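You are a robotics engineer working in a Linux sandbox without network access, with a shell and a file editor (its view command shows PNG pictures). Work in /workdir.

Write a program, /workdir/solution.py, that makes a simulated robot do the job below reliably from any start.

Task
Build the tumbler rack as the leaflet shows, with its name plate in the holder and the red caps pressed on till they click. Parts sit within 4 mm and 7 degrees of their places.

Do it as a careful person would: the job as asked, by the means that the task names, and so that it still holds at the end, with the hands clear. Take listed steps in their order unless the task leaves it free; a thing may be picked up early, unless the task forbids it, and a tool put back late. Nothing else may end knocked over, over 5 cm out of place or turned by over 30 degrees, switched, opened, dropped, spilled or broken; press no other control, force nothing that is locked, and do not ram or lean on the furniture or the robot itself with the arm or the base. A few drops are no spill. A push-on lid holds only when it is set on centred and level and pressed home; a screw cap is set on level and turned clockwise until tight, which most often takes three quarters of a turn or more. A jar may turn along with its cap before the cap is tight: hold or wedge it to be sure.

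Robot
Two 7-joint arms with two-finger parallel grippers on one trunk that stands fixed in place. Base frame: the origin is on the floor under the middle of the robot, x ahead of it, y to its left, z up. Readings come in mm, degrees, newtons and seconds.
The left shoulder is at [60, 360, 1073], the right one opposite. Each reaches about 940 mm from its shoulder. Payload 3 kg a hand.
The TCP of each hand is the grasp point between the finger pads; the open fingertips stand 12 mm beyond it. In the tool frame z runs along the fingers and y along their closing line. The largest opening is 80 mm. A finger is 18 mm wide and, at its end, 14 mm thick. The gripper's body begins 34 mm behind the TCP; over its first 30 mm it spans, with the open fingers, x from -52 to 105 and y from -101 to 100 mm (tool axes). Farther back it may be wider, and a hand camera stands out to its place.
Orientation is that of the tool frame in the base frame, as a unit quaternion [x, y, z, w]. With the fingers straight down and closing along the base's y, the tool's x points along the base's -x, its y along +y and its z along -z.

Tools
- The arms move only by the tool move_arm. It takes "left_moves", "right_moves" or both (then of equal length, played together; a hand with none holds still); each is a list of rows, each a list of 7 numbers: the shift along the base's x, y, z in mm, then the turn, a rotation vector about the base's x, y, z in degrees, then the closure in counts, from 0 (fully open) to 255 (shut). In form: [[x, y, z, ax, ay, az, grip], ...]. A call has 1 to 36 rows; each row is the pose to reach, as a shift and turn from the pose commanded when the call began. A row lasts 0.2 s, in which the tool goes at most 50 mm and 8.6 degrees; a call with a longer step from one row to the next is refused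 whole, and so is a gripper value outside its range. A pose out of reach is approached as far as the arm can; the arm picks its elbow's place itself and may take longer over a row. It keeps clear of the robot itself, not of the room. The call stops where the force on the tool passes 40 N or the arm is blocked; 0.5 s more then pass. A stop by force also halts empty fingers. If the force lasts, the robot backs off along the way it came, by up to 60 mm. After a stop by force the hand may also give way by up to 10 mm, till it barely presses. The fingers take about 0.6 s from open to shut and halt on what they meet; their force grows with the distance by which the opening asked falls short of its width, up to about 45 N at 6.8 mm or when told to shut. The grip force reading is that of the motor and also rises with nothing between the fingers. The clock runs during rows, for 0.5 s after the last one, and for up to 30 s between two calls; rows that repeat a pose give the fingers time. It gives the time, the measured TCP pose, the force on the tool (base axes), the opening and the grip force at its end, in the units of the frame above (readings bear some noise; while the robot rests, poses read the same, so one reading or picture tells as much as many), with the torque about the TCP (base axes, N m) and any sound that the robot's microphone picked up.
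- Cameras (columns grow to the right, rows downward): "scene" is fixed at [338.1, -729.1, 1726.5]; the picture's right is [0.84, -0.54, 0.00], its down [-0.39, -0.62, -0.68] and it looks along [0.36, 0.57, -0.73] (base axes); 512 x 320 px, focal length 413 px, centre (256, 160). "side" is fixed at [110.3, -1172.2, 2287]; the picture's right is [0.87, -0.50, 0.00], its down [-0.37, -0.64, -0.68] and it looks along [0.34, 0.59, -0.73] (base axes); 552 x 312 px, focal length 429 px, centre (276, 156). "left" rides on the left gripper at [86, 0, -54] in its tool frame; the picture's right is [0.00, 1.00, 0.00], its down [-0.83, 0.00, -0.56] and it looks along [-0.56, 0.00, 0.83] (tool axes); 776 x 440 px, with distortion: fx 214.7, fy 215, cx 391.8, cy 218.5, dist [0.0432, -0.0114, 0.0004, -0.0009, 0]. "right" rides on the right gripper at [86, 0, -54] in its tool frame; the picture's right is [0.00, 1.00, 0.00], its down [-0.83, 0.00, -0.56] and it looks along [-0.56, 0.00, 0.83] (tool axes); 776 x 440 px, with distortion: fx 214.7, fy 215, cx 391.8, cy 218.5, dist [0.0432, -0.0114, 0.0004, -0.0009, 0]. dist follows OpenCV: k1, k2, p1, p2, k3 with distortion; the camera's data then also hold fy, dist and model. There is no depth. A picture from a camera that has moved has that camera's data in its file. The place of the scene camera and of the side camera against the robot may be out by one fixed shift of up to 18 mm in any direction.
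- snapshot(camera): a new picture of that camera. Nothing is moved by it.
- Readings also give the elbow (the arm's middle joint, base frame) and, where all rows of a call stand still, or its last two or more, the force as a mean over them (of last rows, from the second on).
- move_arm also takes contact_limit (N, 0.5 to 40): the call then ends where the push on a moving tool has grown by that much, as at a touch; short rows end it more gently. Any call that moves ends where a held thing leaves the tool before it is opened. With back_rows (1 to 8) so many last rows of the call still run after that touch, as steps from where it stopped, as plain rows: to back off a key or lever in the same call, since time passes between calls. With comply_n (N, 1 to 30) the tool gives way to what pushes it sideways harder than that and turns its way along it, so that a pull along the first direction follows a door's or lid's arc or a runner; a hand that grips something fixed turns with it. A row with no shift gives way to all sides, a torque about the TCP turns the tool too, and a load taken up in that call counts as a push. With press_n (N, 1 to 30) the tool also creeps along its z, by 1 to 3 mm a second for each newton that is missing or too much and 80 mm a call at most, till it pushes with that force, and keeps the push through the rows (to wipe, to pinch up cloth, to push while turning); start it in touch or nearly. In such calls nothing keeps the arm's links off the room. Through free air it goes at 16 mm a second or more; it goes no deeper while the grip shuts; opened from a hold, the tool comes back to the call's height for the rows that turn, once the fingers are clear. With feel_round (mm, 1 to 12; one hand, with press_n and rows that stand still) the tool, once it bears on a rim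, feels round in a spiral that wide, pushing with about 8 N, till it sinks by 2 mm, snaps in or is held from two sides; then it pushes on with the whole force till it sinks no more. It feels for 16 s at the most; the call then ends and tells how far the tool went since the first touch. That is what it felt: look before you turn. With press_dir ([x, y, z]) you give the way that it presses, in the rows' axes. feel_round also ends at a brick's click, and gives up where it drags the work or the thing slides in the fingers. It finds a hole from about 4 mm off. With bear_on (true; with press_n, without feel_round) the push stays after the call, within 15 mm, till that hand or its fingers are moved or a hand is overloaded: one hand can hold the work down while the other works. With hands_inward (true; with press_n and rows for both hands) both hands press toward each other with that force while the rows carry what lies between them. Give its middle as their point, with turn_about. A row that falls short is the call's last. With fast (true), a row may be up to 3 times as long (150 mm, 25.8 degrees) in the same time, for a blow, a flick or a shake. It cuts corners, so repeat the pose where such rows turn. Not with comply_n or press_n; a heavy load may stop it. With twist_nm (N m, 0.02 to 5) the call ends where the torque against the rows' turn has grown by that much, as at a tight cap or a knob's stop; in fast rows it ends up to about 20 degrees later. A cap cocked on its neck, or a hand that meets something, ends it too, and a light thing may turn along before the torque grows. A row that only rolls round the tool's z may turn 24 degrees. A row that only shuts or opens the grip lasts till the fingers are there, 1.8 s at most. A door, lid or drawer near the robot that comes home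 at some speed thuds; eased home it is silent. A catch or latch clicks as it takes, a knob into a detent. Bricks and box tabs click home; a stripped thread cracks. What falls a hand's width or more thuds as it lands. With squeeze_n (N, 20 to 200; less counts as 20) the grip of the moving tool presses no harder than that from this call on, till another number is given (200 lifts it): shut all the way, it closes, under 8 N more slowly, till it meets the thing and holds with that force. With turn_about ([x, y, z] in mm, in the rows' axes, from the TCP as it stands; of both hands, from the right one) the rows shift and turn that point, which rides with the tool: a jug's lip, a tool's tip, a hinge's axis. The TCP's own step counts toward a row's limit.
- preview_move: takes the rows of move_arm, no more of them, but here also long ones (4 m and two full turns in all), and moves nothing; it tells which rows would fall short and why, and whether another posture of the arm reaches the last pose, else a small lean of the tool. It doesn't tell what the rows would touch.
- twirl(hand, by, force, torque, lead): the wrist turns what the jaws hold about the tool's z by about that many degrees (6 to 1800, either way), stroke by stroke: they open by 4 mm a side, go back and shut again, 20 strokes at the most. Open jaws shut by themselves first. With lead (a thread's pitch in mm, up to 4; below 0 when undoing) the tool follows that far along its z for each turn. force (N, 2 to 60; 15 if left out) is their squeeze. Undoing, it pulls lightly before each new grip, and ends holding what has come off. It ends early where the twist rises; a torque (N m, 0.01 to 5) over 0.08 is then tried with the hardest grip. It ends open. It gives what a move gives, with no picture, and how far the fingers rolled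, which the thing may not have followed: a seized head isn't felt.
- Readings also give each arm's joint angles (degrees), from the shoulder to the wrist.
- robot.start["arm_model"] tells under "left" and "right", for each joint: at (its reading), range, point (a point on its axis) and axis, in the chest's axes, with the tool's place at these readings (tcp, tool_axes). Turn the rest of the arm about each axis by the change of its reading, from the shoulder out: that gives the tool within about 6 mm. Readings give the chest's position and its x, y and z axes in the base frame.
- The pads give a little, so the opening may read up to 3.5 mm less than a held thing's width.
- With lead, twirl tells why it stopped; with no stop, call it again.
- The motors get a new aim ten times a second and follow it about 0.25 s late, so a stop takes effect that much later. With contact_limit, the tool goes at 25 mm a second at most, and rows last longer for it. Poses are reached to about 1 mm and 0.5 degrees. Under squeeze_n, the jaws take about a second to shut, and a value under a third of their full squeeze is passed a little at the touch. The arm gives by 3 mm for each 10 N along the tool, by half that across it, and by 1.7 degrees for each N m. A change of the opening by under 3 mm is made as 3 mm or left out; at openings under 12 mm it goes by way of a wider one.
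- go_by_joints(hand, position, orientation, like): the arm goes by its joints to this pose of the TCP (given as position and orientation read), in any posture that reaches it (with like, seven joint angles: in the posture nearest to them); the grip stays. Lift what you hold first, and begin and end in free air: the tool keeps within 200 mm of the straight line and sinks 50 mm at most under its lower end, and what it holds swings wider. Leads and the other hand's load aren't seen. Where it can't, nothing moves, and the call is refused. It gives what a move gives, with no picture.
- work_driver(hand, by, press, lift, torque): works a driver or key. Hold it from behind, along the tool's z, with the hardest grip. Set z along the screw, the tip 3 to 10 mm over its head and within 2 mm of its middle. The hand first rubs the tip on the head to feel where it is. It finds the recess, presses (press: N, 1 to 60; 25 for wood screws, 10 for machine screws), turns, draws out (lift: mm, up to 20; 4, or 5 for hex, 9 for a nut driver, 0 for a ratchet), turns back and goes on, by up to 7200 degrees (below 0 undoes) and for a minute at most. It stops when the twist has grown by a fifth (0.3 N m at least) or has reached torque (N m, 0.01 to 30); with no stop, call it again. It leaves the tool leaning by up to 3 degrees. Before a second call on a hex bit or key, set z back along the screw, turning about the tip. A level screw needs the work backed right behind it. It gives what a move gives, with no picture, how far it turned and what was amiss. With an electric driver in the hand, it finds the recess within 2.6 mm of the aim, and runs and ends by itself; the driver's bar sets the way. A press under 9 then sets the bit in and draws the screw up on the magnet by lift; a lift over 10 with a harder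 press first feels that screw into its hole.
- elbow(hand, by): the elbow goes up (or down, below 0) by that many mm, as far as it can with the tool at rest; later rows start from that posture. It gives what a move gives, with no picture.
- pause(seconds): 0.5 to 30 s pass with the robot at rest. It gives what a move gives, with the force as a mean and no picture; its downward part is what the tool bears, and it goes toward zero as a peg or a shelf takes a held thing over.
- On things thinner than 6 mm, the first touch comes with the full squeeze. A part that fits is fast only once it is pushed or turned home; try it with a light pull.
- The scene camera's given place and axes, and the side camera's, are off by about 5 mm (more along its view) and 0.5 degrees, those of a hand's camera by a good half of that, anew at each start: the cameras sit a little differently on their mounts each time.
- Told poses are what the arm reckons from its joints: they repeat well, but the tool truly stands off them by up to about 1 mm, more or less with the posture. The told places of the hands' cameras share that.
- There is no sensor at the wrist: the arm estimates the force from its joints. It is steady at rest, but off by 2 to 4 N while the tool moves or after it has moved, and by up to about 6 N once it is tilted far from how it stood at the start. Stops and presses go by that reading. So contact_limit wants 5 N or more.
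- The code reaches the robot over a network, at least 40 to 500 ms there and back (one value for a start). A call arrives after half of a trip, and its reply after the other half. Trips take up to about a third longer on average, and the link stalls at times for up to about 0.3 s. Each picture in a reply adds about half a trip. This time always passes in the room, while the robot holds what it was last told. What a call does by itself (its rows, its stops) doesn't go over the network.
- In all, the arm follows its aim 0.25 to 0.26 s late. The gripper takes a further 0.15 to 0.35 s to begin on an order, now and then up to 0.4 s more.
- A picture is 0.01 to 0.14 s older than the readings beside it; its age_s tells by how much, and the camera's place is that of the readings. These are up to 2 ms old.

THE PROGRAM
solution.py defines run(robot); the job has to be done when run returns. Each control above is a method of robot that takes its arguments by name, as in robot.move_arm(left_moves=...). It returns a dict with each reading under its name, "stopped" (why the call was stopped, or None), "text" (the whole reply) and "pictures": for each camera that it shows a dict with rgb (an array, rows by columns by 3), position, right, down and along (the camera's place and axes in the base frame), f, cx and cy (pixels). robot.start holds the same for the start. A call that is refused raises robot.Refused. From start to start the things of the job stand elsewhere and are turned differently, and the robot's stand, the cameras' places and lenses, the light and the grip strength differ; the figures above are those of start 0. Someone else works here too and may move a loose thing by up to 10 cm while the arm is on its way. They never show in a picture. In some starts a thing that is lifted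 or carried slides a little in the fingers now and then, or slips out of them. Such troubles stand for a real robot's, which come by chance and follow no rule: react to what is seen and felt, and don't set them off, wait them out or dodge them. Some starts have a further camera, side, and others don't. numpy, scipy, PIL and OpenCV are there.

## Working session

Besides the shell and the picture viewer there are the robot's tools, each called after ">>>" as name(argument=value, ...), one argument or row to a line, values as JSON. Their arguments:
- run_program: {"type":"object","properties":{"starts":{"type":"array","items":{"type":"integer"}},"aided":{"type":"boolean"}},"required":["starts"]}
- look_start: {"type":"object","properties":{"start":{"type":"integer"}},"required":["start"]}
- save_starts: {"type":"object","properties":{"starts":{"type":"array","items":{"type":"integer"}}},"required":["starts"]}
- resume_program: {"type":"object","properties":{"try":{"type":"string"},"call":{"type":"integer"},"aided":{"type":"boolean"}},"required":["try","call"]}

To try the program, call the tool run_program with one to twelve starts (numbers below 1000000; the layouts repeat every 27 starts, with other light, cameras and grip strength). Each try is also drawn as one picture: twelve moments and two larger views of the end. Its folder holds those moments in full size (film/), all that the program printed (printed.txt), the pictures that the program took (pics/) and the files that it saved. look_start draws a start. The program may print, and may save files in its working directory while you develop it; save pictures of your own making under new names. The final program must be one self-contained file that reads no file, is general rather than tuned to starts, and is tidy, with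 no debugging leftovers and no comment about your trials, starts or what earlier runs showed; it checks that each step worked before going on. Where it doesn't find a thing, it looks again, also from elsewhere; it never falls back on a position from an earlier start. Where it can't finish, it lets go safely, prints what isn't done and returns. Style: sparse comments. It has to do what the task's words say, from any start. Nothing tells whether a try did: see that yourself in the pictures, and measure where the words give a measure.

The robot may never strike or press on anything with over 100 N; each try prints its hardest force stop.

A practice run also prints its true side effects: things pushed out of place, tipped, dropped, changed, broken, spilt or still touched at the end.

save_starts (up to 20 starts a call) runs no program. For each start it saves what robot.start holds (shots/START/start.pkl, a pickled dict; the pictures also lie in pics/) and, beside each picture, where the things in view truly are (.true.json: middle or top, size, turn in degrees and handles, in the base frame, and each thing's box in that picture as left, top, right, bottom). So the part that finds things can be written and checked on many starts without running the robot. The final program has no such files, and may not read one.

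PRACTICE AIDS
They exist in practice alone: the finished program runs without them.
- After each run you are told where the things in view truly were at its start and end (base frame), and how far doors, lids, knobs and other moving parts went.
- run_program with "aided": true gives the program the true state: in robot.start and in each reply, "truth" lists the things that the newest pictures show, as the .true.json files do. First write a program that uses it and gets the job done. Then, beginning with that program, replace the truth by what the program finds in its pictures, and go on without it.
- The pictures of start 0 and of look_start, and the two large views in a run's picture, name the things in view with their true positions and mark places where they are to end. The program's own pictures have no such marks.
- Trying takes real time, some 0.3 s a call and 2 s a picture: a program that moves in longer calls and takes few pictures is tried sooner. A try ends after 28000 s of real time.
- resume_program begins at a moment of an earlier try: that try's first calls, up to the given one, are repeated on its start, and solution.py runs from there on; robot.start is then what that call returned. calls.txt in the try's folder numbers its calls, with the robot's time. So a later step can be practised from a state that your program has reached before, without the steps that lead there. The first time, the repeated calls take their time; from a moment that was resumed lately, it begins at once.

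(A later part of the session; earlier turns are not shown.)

```bash
cd /workdir && cat mk.sh && wc -l src/*.py && ls runs | tail -20 && cat lg.sh && tail -c 6000 runs/033_start23/log.txt
```

```text
#!/bin/sh
cd /workdir; cat src/[0-9]*.py $1 > solution.py; python3 -m py_compile solution.py
    29 src/00_head.py
    34 src/01_dev.py
   158 src/10_geom.py
   135 src/20_shapes.py
   161 src/30_view.py
   355 src/40_find.py
   177 src/50_arms.py
   337 src/60_scene.py
   366 src/70_plan.py
   483 src/80_build.py
  2235 total
030_start73
031_start15
031_start66
031_start7
032_start0
032_start13
032_start17
032_start19
032_start21
032_start22
032_start24
032_start6
033_start1
033_start10
033_start14
033_start16
033_start2
033_start20
033_start23
033_start5
#!/bin/sh
# lg.sh run [from to]: brief log ; with range shows moves too
f=$(ls -d /workdir/runs/$1* | head -1)/log.txt
if [ -z "$2" ]; then grep -v -e "view #" -e "^      #" -e register -e "^ plan" -e confirm $f | sed -e 's/  */ /g' -e 's/\[ /[/g' | cut -c1-${W:-230}
else awk -v a=$2 -v b=$3 '/#[0-9]+/{match($0,/#[0-9]+/); n=substr($0,RSTART+1,RLENGTH-1)+0} n>=a&&n<=b' $f | sed -e 's/  */ /g' -e 's/\[ /[/g' -e 's/; the commanded pose.*//' | cut -c1-${W:-250}; fi
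contact_limit': 9} 
      #623 t1142 l 13 [549.9 254.6 922.6] [-29.  -8. -75.] err [ 0.2 -0.5  1.  -0.2  0.  -0. ] F [0.2 0.9 2.2] M  gap 80.00 q [   8    4    0  140   53   35 -111]  
      view #624 left
      view #625 right
  register left 0.70 0.62 1268 [-1.7  1.1  0.8 -0.1  0.1 -0.2]
  register right 0.52 0.53 496 [ 1.6 -1.9  0.7 -0.1 -0.3  0.1]
SETBACK the rack is not seen 
      #626 t1145 r 2 [598.8  71.6 916.4] [ 29. -30.  45.] err [ 0.1 -0.2  0.  -0.   0.1  0. ] F [ 0.8 -1.5 -0.7] M  gap 32.80 q [ 25  30  16 121  13 -12 -22]  
      view #627 right
  still 0.58 slid 0.58
  held 0.58 [58.5] 27 [-0.2  0.2  0.7 -0.3 -1.1  0.3] [1.2 0.6 0.6 0.7 2.  0.8] [-0.  0. -0.]
 plan post cap right 0.30 from [599.   71.9 900.3] yaw 29.6 tilt 1.1 to [598.3  72.7 844. ] yaw 29.3 tilt 0.0 seat grasp [-0.1 -0.2 16.1] (33, 80.0) [ 29. -30.   0.  45.] [ 28. -29.   0.  44.] 228.16 217.19
      #628 t1150 l 15 [ 540.  430. 1010.] [ 0. -0.  0.] err [ 0.5  0.   0.1 -0.1  0.  -0. ] F [-1.3 -1.5  0. ] M  gap 80.00 q [ -4  -6  -4 135   0  51  -8]  
      #630 t1151 r 3 [598.3  72.5 891.1] [ 28. -29.  44.] err [ 0.1  0.   0.2  0.1  0.1 -0.1] F [ 0.1 -1.5  2.1] M  gap 32.80 q [ 28  33  14 120  14 -13 -22]  
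      #631 t1152 r 1 [598.3  72.5 881.1] [ 28. -29.  44.] err [ 0.3 -0.2 -0.2 -0.   0.2 -0.2] F [-0.2 -1.7  2.8] M [-0.07, 0.08, -0.18] gap 32.80 q [ 27  35  14 119  14 -14 -22] {'contact_limit': 9} 
      #633 t1155 l 13 [549.4 256.  921.8] [-29.  -8. -75.] err [ 0.3 -0.2  0.7  0.1 -0.1  0.1] F [-0.2  1.   0.7] M  gap 80.00 q [   8    4    0  141   53   35 -112]  
      view #634 left
      view #635 right
  register left 0.70 0.62 1270 [-0.5  0.3 -0.1  0.1  0.1 -0.1]
  register right 0.50 0.53 506 [ 2.1 -2.   0.6 -0.1 -0.3  0.3]
SETBACK the rack is not seen 
      #636 t1158 r 2 [598.4  72.4 915.8] [ 28. -29.  44.] err [ 0.3 -0.7  0.4 -0.   0.1  0. ] F [-0.9 -2.7 -0.6] M  gap 32.80 q [ 28  30  13 120  14 -10 -22]  
      view #637 right
  still 0.52 slid 0.52
  held 0.52 [51.6] 27 [-0.1 -0.1 -0.1  0.1 -0.6 -0.1] [1.3 0.7 0.7 0.7 2.3 0.8] [-0.  0.  0.]
 plan post cap right 0.30 from [598.7  71.8 900.3] yaw 29.1 tilt 0.3 to [598.1  73.  844. ] yaw 29.3 tilt 0.0 seat grasp [-0.  -0.1 15.9] (33, 80.0) [ 28. -29.   0.  44.] [ 28. -29.   0.  44.] 226.44 216.49
      #638 t1162 l 15 [ 540.  430. 1010.] [ 0. -0.  0.] err [ 0.   0.   0.7  0.1 -0.2 -0.1] F [-0.4 -0.1 -0.6] M  gap 80.00 q [ -4  -6  -4 136  -1  50  -8]  
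      #640 t1164 r 3 [598.1  72.9 890.9] [ 28. -29.  44.] err [-0.1  0.  -0.  -0.1 -0.   0.5] F [-1.4 -1.9  3.2] M  gap 32.80 q [ 28  33  14 119  13 -12 -22]  
      #641 t1165 r 1 [598.1  72.9 880.9] [ 28. -29.  44.] err [ 0.1  0.1 -0.  -0.1 -0.   0.5] F [-0.6 -1.8  4.1] M [-0.02, 0.17, -0.08] gap 32.80 q [ 27  34  14 119  13 -13 -22] {'contact_limit': 9} 
      #643 t1168 l 13 [549.  256.6 922. ] [-29.  -8. -75.] err [-0.   0.1  0.2 -0.2 -0.1 -0. ] F [0.3 2.7 2.2] M  gap 80.00 q [   8    4   -1  141   54   35 -112]  
      view #644 left
      view #645 right
  register left 0.69 0.62 1259 [-0.3 -0.1  1.  -0.1  0.1 -0.1]
  register right 0.49 0.52 506 [ 2.5 -1.6  0.4 -0.1 -0.3  0.5]
SETBACK the rack is not seen 
      #646 t1171 r 2 [598.   73.1 915.9] [ 28. -29.  45.] err [ 0.  -0.5 -0.4 -0.1  0.1 -0.2] F [ 0.4 -1.   1.4] M  gap 32.80 q [ 28  30  13 120  14  -9 -22]  
      view #647 right
  still 0.56 slid 0.56
  held 0.56 [56.] 27 [-0.   0.  -0.1 -0.  -0.3  0. ] [1.3 0.6 0.7 0.7 2.1 0.8] [-0.  0.  0.]
 plan post cap right 0.30 from [597.9  72.6 899.7] yaw 29.6 tilt 0.2 to [598.   73.1 844. ] yaw 29.2 tilt 0.0 seat grasp [ 0.1 -0.1 15.8] (33, 80.0) [ 28. -29.   0.  45.] [ 27. -29.   0.  44.] 225.63 215.97
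      #648 t1175 l 15 [ 540.  430. 1010.] [ 0. -0.  0.] err [-0.2 -0.2  0.2 -0.2  0.1 -0.2] F [-0.1 -0.2  0.5] M  gap 80.00 q [ -4  -6  -5 136   0  51  -8]  
      #650 t1177 r 3 [598.2  73.1 890.8] [ 27. -29.  44.] err [ 0.8  0.6  0.3  0.4  0.  -0.1] F [-0.6 -1.1  1.3] M  gap 32.80 q [ 28  33  14 119  13 -12 -22]  
      #651 t1178 r 1 [598.2  73.1 880.8] [ 27. -29.  44.] err [ 0.   0.2  0.5  0.3  0.2 -0.1] F [ 0.1 -1.3  1.9] M [-0.08, 0.11, -0.1] gap 32.80 q [ 27  34  14 119  13 -13 -22] {'contact_limit': 9} 
      #653 t1181 l 13 [548.9 256.9 922.5] [-29.  -8. -75.] err [-0.2  0.4 -0.2 -0.  -0.1  0.2] F [0.7 0.8 0.8] M  gap 80.00 q [   9    4   -1  141   53   35 -112]  
      view #654 left
      view #655 right
  register left 0.69 0.62 1271 [-0.3 -0.2  0.7 -0.1  0.1  0.1]
  register right 0.50 0.52 508 [ 2.2 -2.2  0.6 -0.1 -0.3  0.2]
SETBACK the rack is not seen 
      #656 t1184 r 2 [598.2  73.3 916.3] [ 28. -29.  44.] err [-0.1 -0.5 -0.5 -0.  -0.   0.1] F [ 1.2 -0.2  1.5] M  gap 32.80 q [ 28  30  13 120  14  -9 -21]  
      view #657 right
  still 0.55 slid 0.55
  held 0.55 [55.2] 27 [ 0.2 -0.  -0.   0.1  0.3 -0. ] [1.3 0.7 0.7 0.7 2.3 0.8] [-0.  0. -0.]
      #658 t1188 l 15 [ 540.  430. 1010.] [ 0. -0.  0.] err [-0.2  0.5  0.5  0.1  0.   0.1] F [ 0.4 -0.4  1.1] M  gap 80.00 q [ -3  -6  -5 135  -1  51  -8]  
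      #659 t1192 r 13 [600.  273.3 790.4] [ 28. -29.  44.] err [-0.4 -0.3 -0.1 -0.1 -0.2 -0.3] F [-0.9 -1.5  0.7] M  gap 32.80 q [ 59  66 -11  74  19   2  -4]  
      #660 t1194 r 2 [599.9 273.2 740. ] [ 28. -29.  44.] err [ 0.4 -0.2 20.8 -0.1 -0.  -0.1] F [ 0.2 -0.9  2.9] M [0.01, 0.2, -0.1] gap 32.80 q [ 59  70 -10  70  19   1  -4] {'contact_limit': 6} stopped in row 2 (right hand): the force on the tool changed by as much as was asked; the commanded pose now lies on the row's line, as far along as the tool got
      #661 t1195 r 1 [600.3 273.  760.8] [ 27. -29.  44.] err [ 0.  -0.1 -0.1 -0.  -0.1 -0.2] F [ 0.2 -0.7  2.7] M  gap 45.80 q [ 59  70 -10  70  19   1  -4]  
      #662 t1196 r 4 [600.1 273.1 825.7] [ 27. -29.  44.] err [-0.8  0.3  0.   0.1 -0.   0.2] F [-0.6 -0.1  0.7] M  gap 45.80 q [ 60  61 -11  78  18   3  -4]  
      #663 t1201 r 21 [ 540. -430. 1010.] [ 0. -0. -0.] err [-0.5  0.  -0.1  0.2 -0.1  0.2] F [0.9 0.  1.2] M  gap 45.80 q [ 19  -7 -27 136  -4  51  -6]  
```

```bash
cd /workdir && cat src/80_build.py
```

```text
# ---------------------------------------------------------------- the job

PARK = {hand: tool_at((540, 430 * side, 1010)) for hand, side in SIDE.items()}
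LOOKOUTS = ((620, 180, 20), (750, 240, 95), (770, 440, 20), (800, 280, -10), (610, 20, 0), (740, 90, 55), (620, 380, 30))
HOVER = 12.0
CAP_PRESS = 30.0
PATIENCE = 5


def lookout(hand, x, y, inward, attempt):
    return tool_at((x - 20 * (attempt % 4), y * SIDE[hand], 985 + 12 * (attempt % 3)), -inward * SIDE[hand])


class Builder:
    def __init__(self, robot):
        self.arms = Arms(robot)
        self.scene = Scene(self.arms)
        self.held = {}  # the part in a hand, posed in the tool's frame
        self.shunned = {hand: [] for hand in HANDS}  # tool poses that did not work
        self.last_seen = np.zeros(3)
        self.searches = itertools.count()

    # Getting about

    def body(self, hand):
        held = self.held.get(hand)
        gap = max(self.arms.gap(hand), self.arms.opening[hand])
        return join([hand_boxes(round(gap)), box(-9, 9, -gap / 2, gap / 2, -34, 12), held.boxes if held else NO_BOXES])

    def route(self, hand, goal):
        """The rows to a pose, and the room that hand and arm take along them."""
        body = self.body(hand)
        rows = route(hand, self.arms.aim[hand], goal, body, self.scene.obstacles(), hand in self.held)
        return rows, join([placed(pose, body) for pose in rows] + [arm_boxes(hand, pose) for pose in rows])

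    def park(self, hand):
        if not close_to(self.arms.aim[hand], PARK[hand], 15, 10):
            self.check(self.arms.play({hand: self.route(hand, PARK[hand])[0]}))
            self.arms.unwind(hand)

    def travel(self, hand, goal, felt=0):
        """Goes to a pose; the last felt millimetres down to it are gone by touch."""
        rows, room = self.route(hand, raised(goal, felt))
        if clearance(room, self.arms.boxes(OTHER[hand])) < 25:
            self.park(OTHER[hand])
        self.check(self.arms.play({hand: rows}))
        if not close_to(self.arms.tool(hand), rows[-1], 5, 3):
            self.shunned[hand].append(goal)
            raise Setback(f"the {hand} arm fell short")
        if felt:
            self.check(self.arms.move(hand, goal, contact_limit=9))

    def mind_forearm(self, hand, *poses):
        """Gives up nearby poses at which the forearm, turned as it is now, would touch something."""
        last_joint = self.arms.reading[hand + "_joint angles"][6]
        boxes = join(wrist_boxes(hand, pose, last_joint) for pose in poses)
        if clearance(boxes, join([self.scene.ground, self.scene.screens()])) < 3:
            self.shunned[hand] += poses[:1] * 3
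            raise Setback(f"the {hand} forearm has no room")

    def check(self, stopped, expected=False):
        """Raises a setback if a held part is gone or if a move ended early where that is not expected."""
        for hand, held in list(self.held.items()):
            self.last_seen = apply(self.arms.tool(hand), held.middle)
            if self.arms.gap(hand) < 2 or "left the tool" in (stopped or ""):
                del self.held[hand]
                raise Setback(f"the {held.shape.name} slipped out")
        if stopped and not expected:
            raise Setback("an arm was stopped")

    # Looking round

    def look_from(self, hand, pose):
        self.arms.opening[hand] = OPEN
        self.travel(hand, pose)
        return self.scene.look(hand)

    def watch(self, hand, point):
        """A picture by this hand of the point, taken along the other hand's closing line if it can be."""
        arms = self.arms
        other = OTHER[hand]
        closing = arms.tool(other)[:3, 1]
        busy = join([arms.boxes(other), placed(arms.tool(other), self.body(other))])
        things = self.scene.screens()
        choices = []
        for heading, distance, height in itertools.product(range(-135, 136, 15), (190, 230, 280), (50, 90, 140)):
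            ahead = turn(Z * heading)[:3, 0]
            tool = tool_at(point - distance * ahead + height * Z, heading, 30)
            cost = (strain(hand, tool) - 5 * abs(ahead @ closing) + (distance + height) / 50
                    + norm(step_between(arms.aim[hand], tool)) / 300)
            choices.append((cost, tool))
        for cost, tool in sorted(choices, key=lambda choice: choice[0]):
            room = join([placed(tool, hand_boxes(OPEN)), arm_boxes(hand, tool)])
            if cost < np.inf and min(clearance(room, busy), clearance(room, things)) > 35:
                rows, room = self.route(hand, tool)
                if clearance(room, busy) > 25 and arms.can_follow(hand, [tool]):
                    arms.opening[hand] = OPEN
                    self.check(arms.play({hand: rows}))
                    return [self.scene.look(hand)]
        return []

    def survey(self):
        scene, views, attempt = self.scene, [], next(self.searches)
        for place in LOOKOUTS[:4]:
            self.check(self.arms.move_both({hand: [lookout(hand, *place, attempt)] * 2 for hand in HANDS}))
            views += [scene.look(hand) for hand in HANDS]
        scene.map_table(views)
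        scene.find_in_stands(views)
        self.last_seen = scene.mats["right"][:3, 3]
        for shape in (POST, CAP):
            scene.find_scattered(shape, [view for view in views if view.hand == "right"], self.last_seen, 330)
        return True

    def seek_rack(self):
        scene, attempt = self.scene, next(self.searches)
        for place, hand in itertools.product(sorted(LOOKOUTS, key=lambda place: place[1])[:3], HANDS):
            if scene.rack_missed and hand not in self.held:
                view = self.look_from(hand, lookout(hand, *place, attempt))
                with contextlib.suppress(Setback):
                    scene.register(view, scene.floor[:3, 3])

    def seek(self, shape):
        """Looks from ever more places, and ever farther round, until all parts of this shape are found."""
        scene, views, attempt = self.scene, [], next(self.searches)
        places = sorted(((hand, lookout(hand, *place, attempt)) for hand in HANDS for place in LOOKOUTS),
                        key=lambda place: norm(apply(place[1], -40 * X) - self.last_seen))
        for count, radius in ((3, 230), (5, 330), (8, 500), (14, 1200)):
            for hand, pose in sorted(places[len(views):count], key=lambda place: place[0]):
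                views.append(self.look_from(hand, pose))
            with contextlib.suppress(Setback):
                scene.register(min(views, key=lambda view: norm(view.eye - scene.floor[:3, 3])), scene.floor[:3, 3])
            scene.follow_mats(views)
            scene.forget_absent(views)
            scene.find_in_stands(views)
            scene.find_scattered(shape, views, self.last_seen, radius)
            if not scene.missing(shape):
                break
        for later in STEPS[STEPS.index(shape) + 1:]:
            scene.find_scattered(later, views, self.last_seen, radius)
        scene.panel_lost = shape in PANELS and scene.missing(shape) > 0

    # Handling the parts

    def touch(self, hand, start, end):
        """Sets the fingertips on a thing that is to be dragged."""
        self.mind_forearm(hand, start, end)
        self.travel(hand, raised(start, 10))
        self.arms.move(hand, raised(start, -4), contact_limit=6)

    def drag(self, hand, start, end, force):
        """Draws the touched thing along, a little too far as the arm gives; tells whether it came."""
        arms = self.arms
        lead = force / 3 * unit(step_between(start, end)[:3]) + Z * (arms.aim[hand][2, 3] - start[2, 3])
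        stopped = arms.move(hand, moved(end, lead), stride=7, press_n=force, press_dir=[0, 0, -1])
        arms.withdraw(hand, 110 * Z)
        return not stopped

    def approach(self, plan, out):
        """Stands off a part and measures it again; from then on it counts as disturbed and the pose as tried."""
        hand, part, grasp = plan[:3]
        self.last_seen = part.middle
        self.arms.opening[hand] = min(grasp.opening, OPEN)
        self.shunned[hand].append(part.pose @ grasp.pose)
        self.travel(hand, moved(part.pose @ grasp.pose, out * STAND_OFF))
        self.scene.loose.remove(part)
        self.scene.confirm(self.scene.look(hand), part)
        return part.pose @ grasp.pose

    def shove(self, plan):
        step = step_between(plan.part.pose, plan.target)
        start = self.approach(plan, Z)
        self.touch(plan.hand, start, moved(start, step))
        self.drag(plan.hand, start, moved(start, step), 7)
        self.last_seen = plan.part.middle + step[:3]

    def draw_floor_near(self):
        """Slides the floor under the fingertips to where both arms reach all of it."""
        scene, arms = self.scene, self.arms
        goal = scene.work_place()
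        off = step_between(scene.floor, goal)
        LOG('floor off', off)  # DEV
        hand = min(HANDS, key=lambda h: (len(self.shunned[h]), -SIDE[h] * (scene.floor[1, 3] + 30)))
        if off[0] > -10 and abs(off[1]) < 12 and abs(off[5]) < 7 or self.shunned[hand]:
            return True
        spot = inv(goal) @ tool_at(goal[:3, 3] + [-2 * GRID, 0, FLOOR_TOP + 12])
        arms.opening[hand] = 4 * GRID - 10
        self.travel(hand, raised(scene.floor @ spot, 110))
        scene.register(scene.look(hand), scene.floor[:3, 3])
        start, end = scene.floor @ spot, scene.work_place() @ spot
        self.touch(hand, start, end)
        scene.register(scene.look(hand), start[:3, 3])
        if not close_to(scene.floor @ spot, start, 5, 4):
            raise Setback("the rack floor is no longer where it was")
        if self.drag(hand, start, end, 10):
            scene.floor = end @ inv(spot)
        else:
            self.shunned[hand].append(start)
        scene.register(scene.look(hand), scene.floor[:3, 3])
        return False

    def reachable(self, hand, *poses):
        """Asks the robot whether the arm gets to each pose in turn; one that it does not get to is shunned."""
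        path = []
        for pose in poses:
            path += [raised(pose, STAND_OFF), pose, raised(pose, STAND_OFF)]
            if not self.arms.can_follow(hand, path):
                self.shunned[hand] += [pose] * 3
                return False
        return True

    def choose(self, shape):
        """The best plan for the part in hand, or else for a loose one."""
        for _ in range(12):
            planner = Planner(self.scene, shape, self.shunned)
            ways = planner.openings()
            for hand, held in self.held.items():
                grasp = Grasp(inv(held.pose), round(self.arms.gap(hand)), OPEN, 0)
                ways = planner.onward(Plan(hand, Part(shape, self.arms.tool(hand) @ held.pose), grasp))
            cost, plan = cheapest(ways)
            if not plan:
                return None
            pick, place = plan.part.pose @ plan.grasp.pose, plan.target @ plan.grasp.pose
            LOG('PLAN' if not self.held else ' plan', shape.name, plan.hand, cost, 'from', plan.part.pose, 'to', plan.target, 'seat' if plan.seat else 'HANDOVER' if plan.next_grasp else 'SPOT' if plan.grasp.width else 'SHOVE', 'grasp', plan.grasp.pose[:3, 3], plan.grasp[1:3], lean_and_heading(plan.hand, pick).round(), lean_and_heading(plan.hand, place).round(), spare_reach(plan.hand, pick), spare_reach(plan.hand, place))  # DEV
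            self.park(OTHER[plan.hand])
            if self.reachable(plan.hand, *[pick] * (not self.held), place):
                return plan
        return None

    def straddle(self, plan):
        """Tool poses that bring the fingers round a part; one that barely fits is first pushed by one finger."""
        tool, grasp = plan.part.pose @ plan.grasp.pose, plan.grasp.pose
        if plan.grasp.opening <= OPEN:
            return [tool]
        skew = grasp[2, 1] * grasp[2, 2]
        side = -np.sign(skew if abs(skew) > 0.01 else tool[2, 1] + 1e-6)
        second_tip = apply(grasp, [(x, -side * OPEN / 2, 12) for x in (-9, 9)])[:, 1] * np.sign(grasp[1, 2])
        roll = np.degrees((second_tip.max() + plan.part.shape.high[1] + 5) / 92)
        tip = shift(0, side * 52, 12)
        return [tool @ shift(y=side * out) @ tip @ turn(X * side * by) @ inv(tip) for by, out in ((roll, 3), (roll, -3.5), (0, -4.5))]

    def take(self, plan):
        scene, arms = self.scene, self.arms
        hand, part, grasp = plan[:3]
        out = way_out(part.pose @ grasp.pose)
        self.approach(plan, out)
        poses = self.straddle(plan)
        self.mind_forearm(hand, *poses)
        above = min(max((corners(part.boxes) - poses[0][:3, 3]) @ out) + 22, STAND_OFF - 5)
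        self.check(arms.move(hand, moved(poses[0], out * above), stride=15))
        for pose in poses:
            if pose is poses[0]:
                arms.move_exactly(hand, moved(pose, out * (above - 3)), pose, contact_limit=8)
            else:
                arms.move_exactly(hand, pose, stride=3, contact_limit=8)
            if step_between(pose, arms.tool(hand))[:3] @ out > 2.5:
                raise Setback(f"the fingers did not get round the {part.shape.name}")
        self.seize(hand, part, grasp)
        self.shunned[hand].pop()
        self.check(arms.nudge(hand, Z * 28, stride=10))
        if plan.seat and part.shape in PANELS and any(other.shape in PANELS for other in scene.loose):
            self.slew(plan)

    def slew(self, plan):
        """Turns a panel askew before it goes over the others, so that it cannot get wedged between them."""
        hand, tool = plan.hand, self.arms.aim[plan.hand]
        swing = lean_and_heading(hand, plan.target @ plan.grasp.pose)[3] - lean_and_heading(hand, tool)[3]
        askew = moved(tool, np.r_[0, 0, 68, 0, 0, 35 if swing > 35 else -35])
        if self.scene.level(plan.part.middle) == TABLE + MAT_TOP and strain(hand, askew) < 3:
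            self.travel(hand, askew)

    def seize(self, hand, part, grasp):
        arms = self.arms
        arms.grip(hand, 0)
        if not max(0.65 * grasp.width - 1, grasp.width - 14) < arms.gap(hand) < grasp.width + 4:
            raise Setback(f"the fingers missed the {part.shape.name}")
        self.held[hand] = Part(part.shape, clamped(part.shape, inv(arms.tool(hand)) @ part.pose, arms.gap(hand)))

    def release(self, hand, direction=None):
        arms = self.arms
        self.held.pop(hand, None)
        arms.grip(hand, arms.gap(hand) + 13)
        direction = way_out(arms.tool(hand)) if direction is None else direction
        arms.withdraw(hand, 65 * direction)

    def measure_held(self, hand, views, play=0.3):
        held, tool = self.held[hand], self.arms.tool(hand)
        fit = fit_held(held.shape, held.pose, tool, self.arms.gap(hand), views, self.scene.screens(), play)
        LOG('  held', fit.score, np.array(fit.scores) * 100, fit.count, step_between(held.pose @ shift(*held.shape.middle), inv(tool) @ fit.pose @ shift(*held.shape.middle)), fit.doubt, fit.state[6:])  # DEV
        if fit.score > 0.45:
            held.pose = inv(tool) @ fit.pose
        return fit

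    def hand_over(self, plan):
        arms, scene = self.arms, self.scene
        giver, taker, grasp = plan.hand, OTHER[plan.hand], plan.next_grasp
        held, waiting = self.held[giver], plan.target @ grasp.pose @ shift(z=-STAND_OFF)
        self.travel(giver, plan.target @ plan.grasp.pose)
        path = [waiting @ shift(z=-60), waiting]
        if not arms.can_follow(taker, path + [plan.target @ grasp.pose]):
            self.shunned[taker] += [plan.target @ grasp.pose] * 3
            return
        arms.opening[taker] = min(grasp.width + 20, OPEN)
        self.check(arms.play({taker: halting(taker, [arms.aim[taker], *path])}))
        fit = self.measure_held(giver, [scene.look(giver), scene.look(taker)], play=1.2)
        if close_to(fit.pose @ grasp.pose, plan.target @ grasp.pose, 12, 8):
            part = Part(held.shape, moved(fit.pose, fit.state[9:]))
            self.check(arms.move_exactly(taker, part.pose @ grasp.pose @ shift(z=-35)))
            self.check(arms.move_exactly(taker, part.pose @ grasp.pose, contact_limit=8))
            self.seize(taker, part, grasp)
            self.release(giver, -arms.tool(giver)[:3, 2])
            giver, taker = taker, giver
        self.check(arms.nudge(taker, -80 * arms.tool(taker)[:3, 2]))

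    def sight(self, hand, point, watched):
        """Measures the held part against the rack, and returns the rack's pose as this hand has it."""
        scene, held, tool = self.scene, self.held[hand], self.arms.tool(hand)
        views = self.watch(OTHER[hand], apply(tool, held.middle)) if watched else []
        views.append(scene.look(hand))
        floors = [scene.register(view, point, grown(placed(tool, held.boxes), 3)) for view in views]
        for view, floor in zip(views, floors):
            view.camera = floors[-1] @ inv(floor) @ view.camera
        self.measure_held(hand, views)
        return floors[-1]

    def height_over(self, hand, target):
        return (self.arms.tool(hand) @ self.held[hand].pose)[2, 3] - target[2, 3]

    def lower(self, hand, target, depth):
        arms, goal = self.arms, target @ inv(self.held[hand].pose)
        self.mind_forearm(hand, goal)
        self.check(arms.move_exactly(hand, raised(goal, depth + 9), raised(goal, depth + 5)))
        self.check(arms.move_exactly(hand, raised(goal, depth + 2), raised(goal, -3), contact_limit=10), expected=True)
        LOG('  lowered', step_between(target, arms.tool(hand) @ self.held[hand].pose))  # DEV

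    def insert(self, plan):
        scene, arms = self.scene, self.arms
        hand, seat = plan.hand, plan.seat
        held, place, planned = self.held[hand], inv(scene.floor) @ plan.target, plan.target @ plan.grasp.pose
        self.travel(hand, raised(planned, seat.depth + HOVER), felt=10)
        target = self.sight(hand, plan.target[:3, 3] + Z * seat.depth, seat.tries or seat.shape.period == 180) @ place
        seat.tries += 1
        if not close_to(target @ inv(held.pose), planned, 10, 7):
            return
        arms.clicked = False
        self.lower(hand, target, seat.depth)
        short = self.height_over(hand, target)
        if seat.shape is CAP and short < seat.depth - 2:
            self.check(arms.play({hand: [arms.aim[hand]] * 8}, press_n=CAP_PRESS, press_dir=[0, 0, -1]), expected=True)
            LOG('  pressed', step_between(target, arms.tool(hand) @ held.pose), arms.clicked)  # DEV
        if seat.shape is CAP and arms.clicked:
            seat.filled = True
            self.release(hand)
        elif seat.shape is not CAP and -2.3 < short < 3:
            self.release(hand)
            self.verify(hand, seat)
        else:
            held.tries += 1
            self.shunned[hand] += [planned] * (seat.tries > 1)
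            self.check(arms.withdraw(hand, Z * (seat.depth + HOVER - short)))

    def verify(self, hand, seat):
        scene, views = self.scene, []
        point, room = apply(scene.floor, seat.middle), placed(scene.floor, seat.boxes)
        for look in (lambda: [scene.look(hand)], lambda: self.watch(OTHER[hand], point)):
            views += [scene.align(view, point, room) for view in look()]
            part, off = scene.inspect(views, seat)
            if off < 3:
                seat.filled = True
                return
        scene.loose += [part] if part else []
        raise Setback(f"the {seat.shape.name} is not in its place")

    def set_down(self, plan):
        self.travel(plan.hand, raised(plan.target @ plan.grasp.pose, 25))
        self.measure_held(plan.hand, [self.scene.look(plan.hand)])
        self.lower(plan.hand, plan.target, 5)
        self.release(plan.hand)
        self.scene.loose.append(Part(plan.part.shape, plan.target))

    def put_aside(self, hand):
        """Puts the held part down as it hangs, on the nearest free place."""
        scene, arms, body = self.scene, self.arms, self.body(hand)
        tool = arms.tool(hand)
        if tool[2, 2] > -0.6:
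            tool = tool_at(tool[:3, 3], lean_and_heading(hand, tool)[3])
        low = raised(tool, TABLE + 25 - corners(placed(tool, body))[:, 2].min())
        offsets = lattice((600, -400), (800, 400), 40).reshape(-1, 2) + (0, scene.floor[1, 3]) - low[:2, 3]
        for spot in (shift(*offset) @ low for offset in sorted(offsets, key=norm)):
            if strain(hand, spot) < np.inf and clearance(placed(spot, grown(body, 25)), scene.screens()) > 0:
                self.travel(hand, spot)
                break
        self.check(arms.nudge(hand, Z * (TABLE - arms.aim[hand][2, 3]), contact_limit=6), expected=True)
        self.release(hand)

    def back_off(self):
        """Frees the hands after a setback."""
        arms, things = self.arms, self.scene.obstacles()
        for hand in HANDS:
            with contextlib.suppress(Setback):
                if hand in self.held:
                    self.check(arms.withdraw(hand, 35 * Z))
                    self.measure_held(hand, [self.scene.look(hand)])
            if hand not in self.held and (not arms.opening[hand] or clearance(placed(arms.tool(hand), self.body(hand)), things) < 10):
                self.release(hand)

    def advance(self, shape, wanted):
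        """Takes one step with a part of this shape; true once fewer than wanted are left to fit."""
        if not self.held: LOG.mark(self.scene)  # DEV
        if self.scene.rack_missed > 1:
            self.seek_rack()
        if not self.held and self.scene.missing(shape):
            self.seek(shape)
        if len(self.scene.open_seats(shape)) < wanted:
            return True
        plan = all(held.tries < 4 for held in self.held.values()) and self.choose(shape)
        if not plan:
            for hand in list(self.held):
                self.put_aside(hand)
            self.scene.loose = [part for part in self.scene.loose if part.shape is not shape]
            raise Setback(f"no way is found to bring the next {shape.name} to its place")
        if not plan.grasp.width:
            self.shove(plan)
        elif not self.held:
            self.take(plan)
        elif plan.seat:
            self.insert(plan)
        elif plan.next_grasp:
            self.hand_over(plan)
        else:
            self.set_down(plan)
        return len(self.scene.open_seats(shape)) < wanted

    def persist(self, action, rounds):
        """Repeats an action until it reports that it is done, unless one setback keeps coming back."""
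        setbacks = collections.Counter()
        for _ in range(rounds):
            try:
                if action():
                    return
            except (Setback, ValueError) as setback:
                print(f"Setback: {setback}.")
                LOG('SETBACK', setback, '' if isinstance(setback, Setback) else traceback.format_exc())  # DEV
                self.back_off()
                setbacks[str(setback)] += 1
                if setbacks[str(setback)] > PATIENCE:
                    break
        raise Setback("too many tries have failed")

    def build(self):
        if self.arms.reading['time_s'] > 1:  # DEV
            name = min(os.listdir('/workdir/resume'), key=lambda n: abs(float(n[:-4]) - self.arms.reading['time_s'])); LOG('RESUME', name, self.arms.reading['time_s'])  # DEV
            LOG.restore(self.scene, pickle.load(open('/workdir/resume/' + name, 'rb'))); self.survey = lambda: True  # DEV
            if any(seat.filled for seat in self.scene.seats): self.draw_floor_near = lambda: True  # DEV
        self.persist(self.survey, 4)
        LOG.mark(self.scene)  # DEV
        with contextlib.suppress(Setback):
            self.persist(self.draw_floor_near, 6)
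        for shape in STEPS:
            self.last_seen = self.scene.mats["left" if shape in PANELS else "right"][:3, 3]
            while wanted := len(self.scene.open_seats(shape)):
                self.persist(functools.partial(self.advance, shape, wanted), 40)

    def finish(self):
        for hand in list(self.held):
            with contextlib.suppress(Setback):
                self.put_aside(hand)
        for hand in HANDS:
            with contextlib.suppress(Setback):
                self.back_off()
                self.park(hand)
        undone = collections.Counter(seat.shape.name for seat in self.scene.seats if not seat.filled)
        print("Not fitted: " + ", ".join(f"{n} x {name}" for name, n in undone.items()) if undone else "The rack is built.")


def run(robot):
    robot = LOG.start(robot)  # DEV
    builder = Builder(robot)
    try:
        builder.build()
    except Setback as setback:
        print(f"Giving up: {setback}.")
    finally:
        builder.finish()
```

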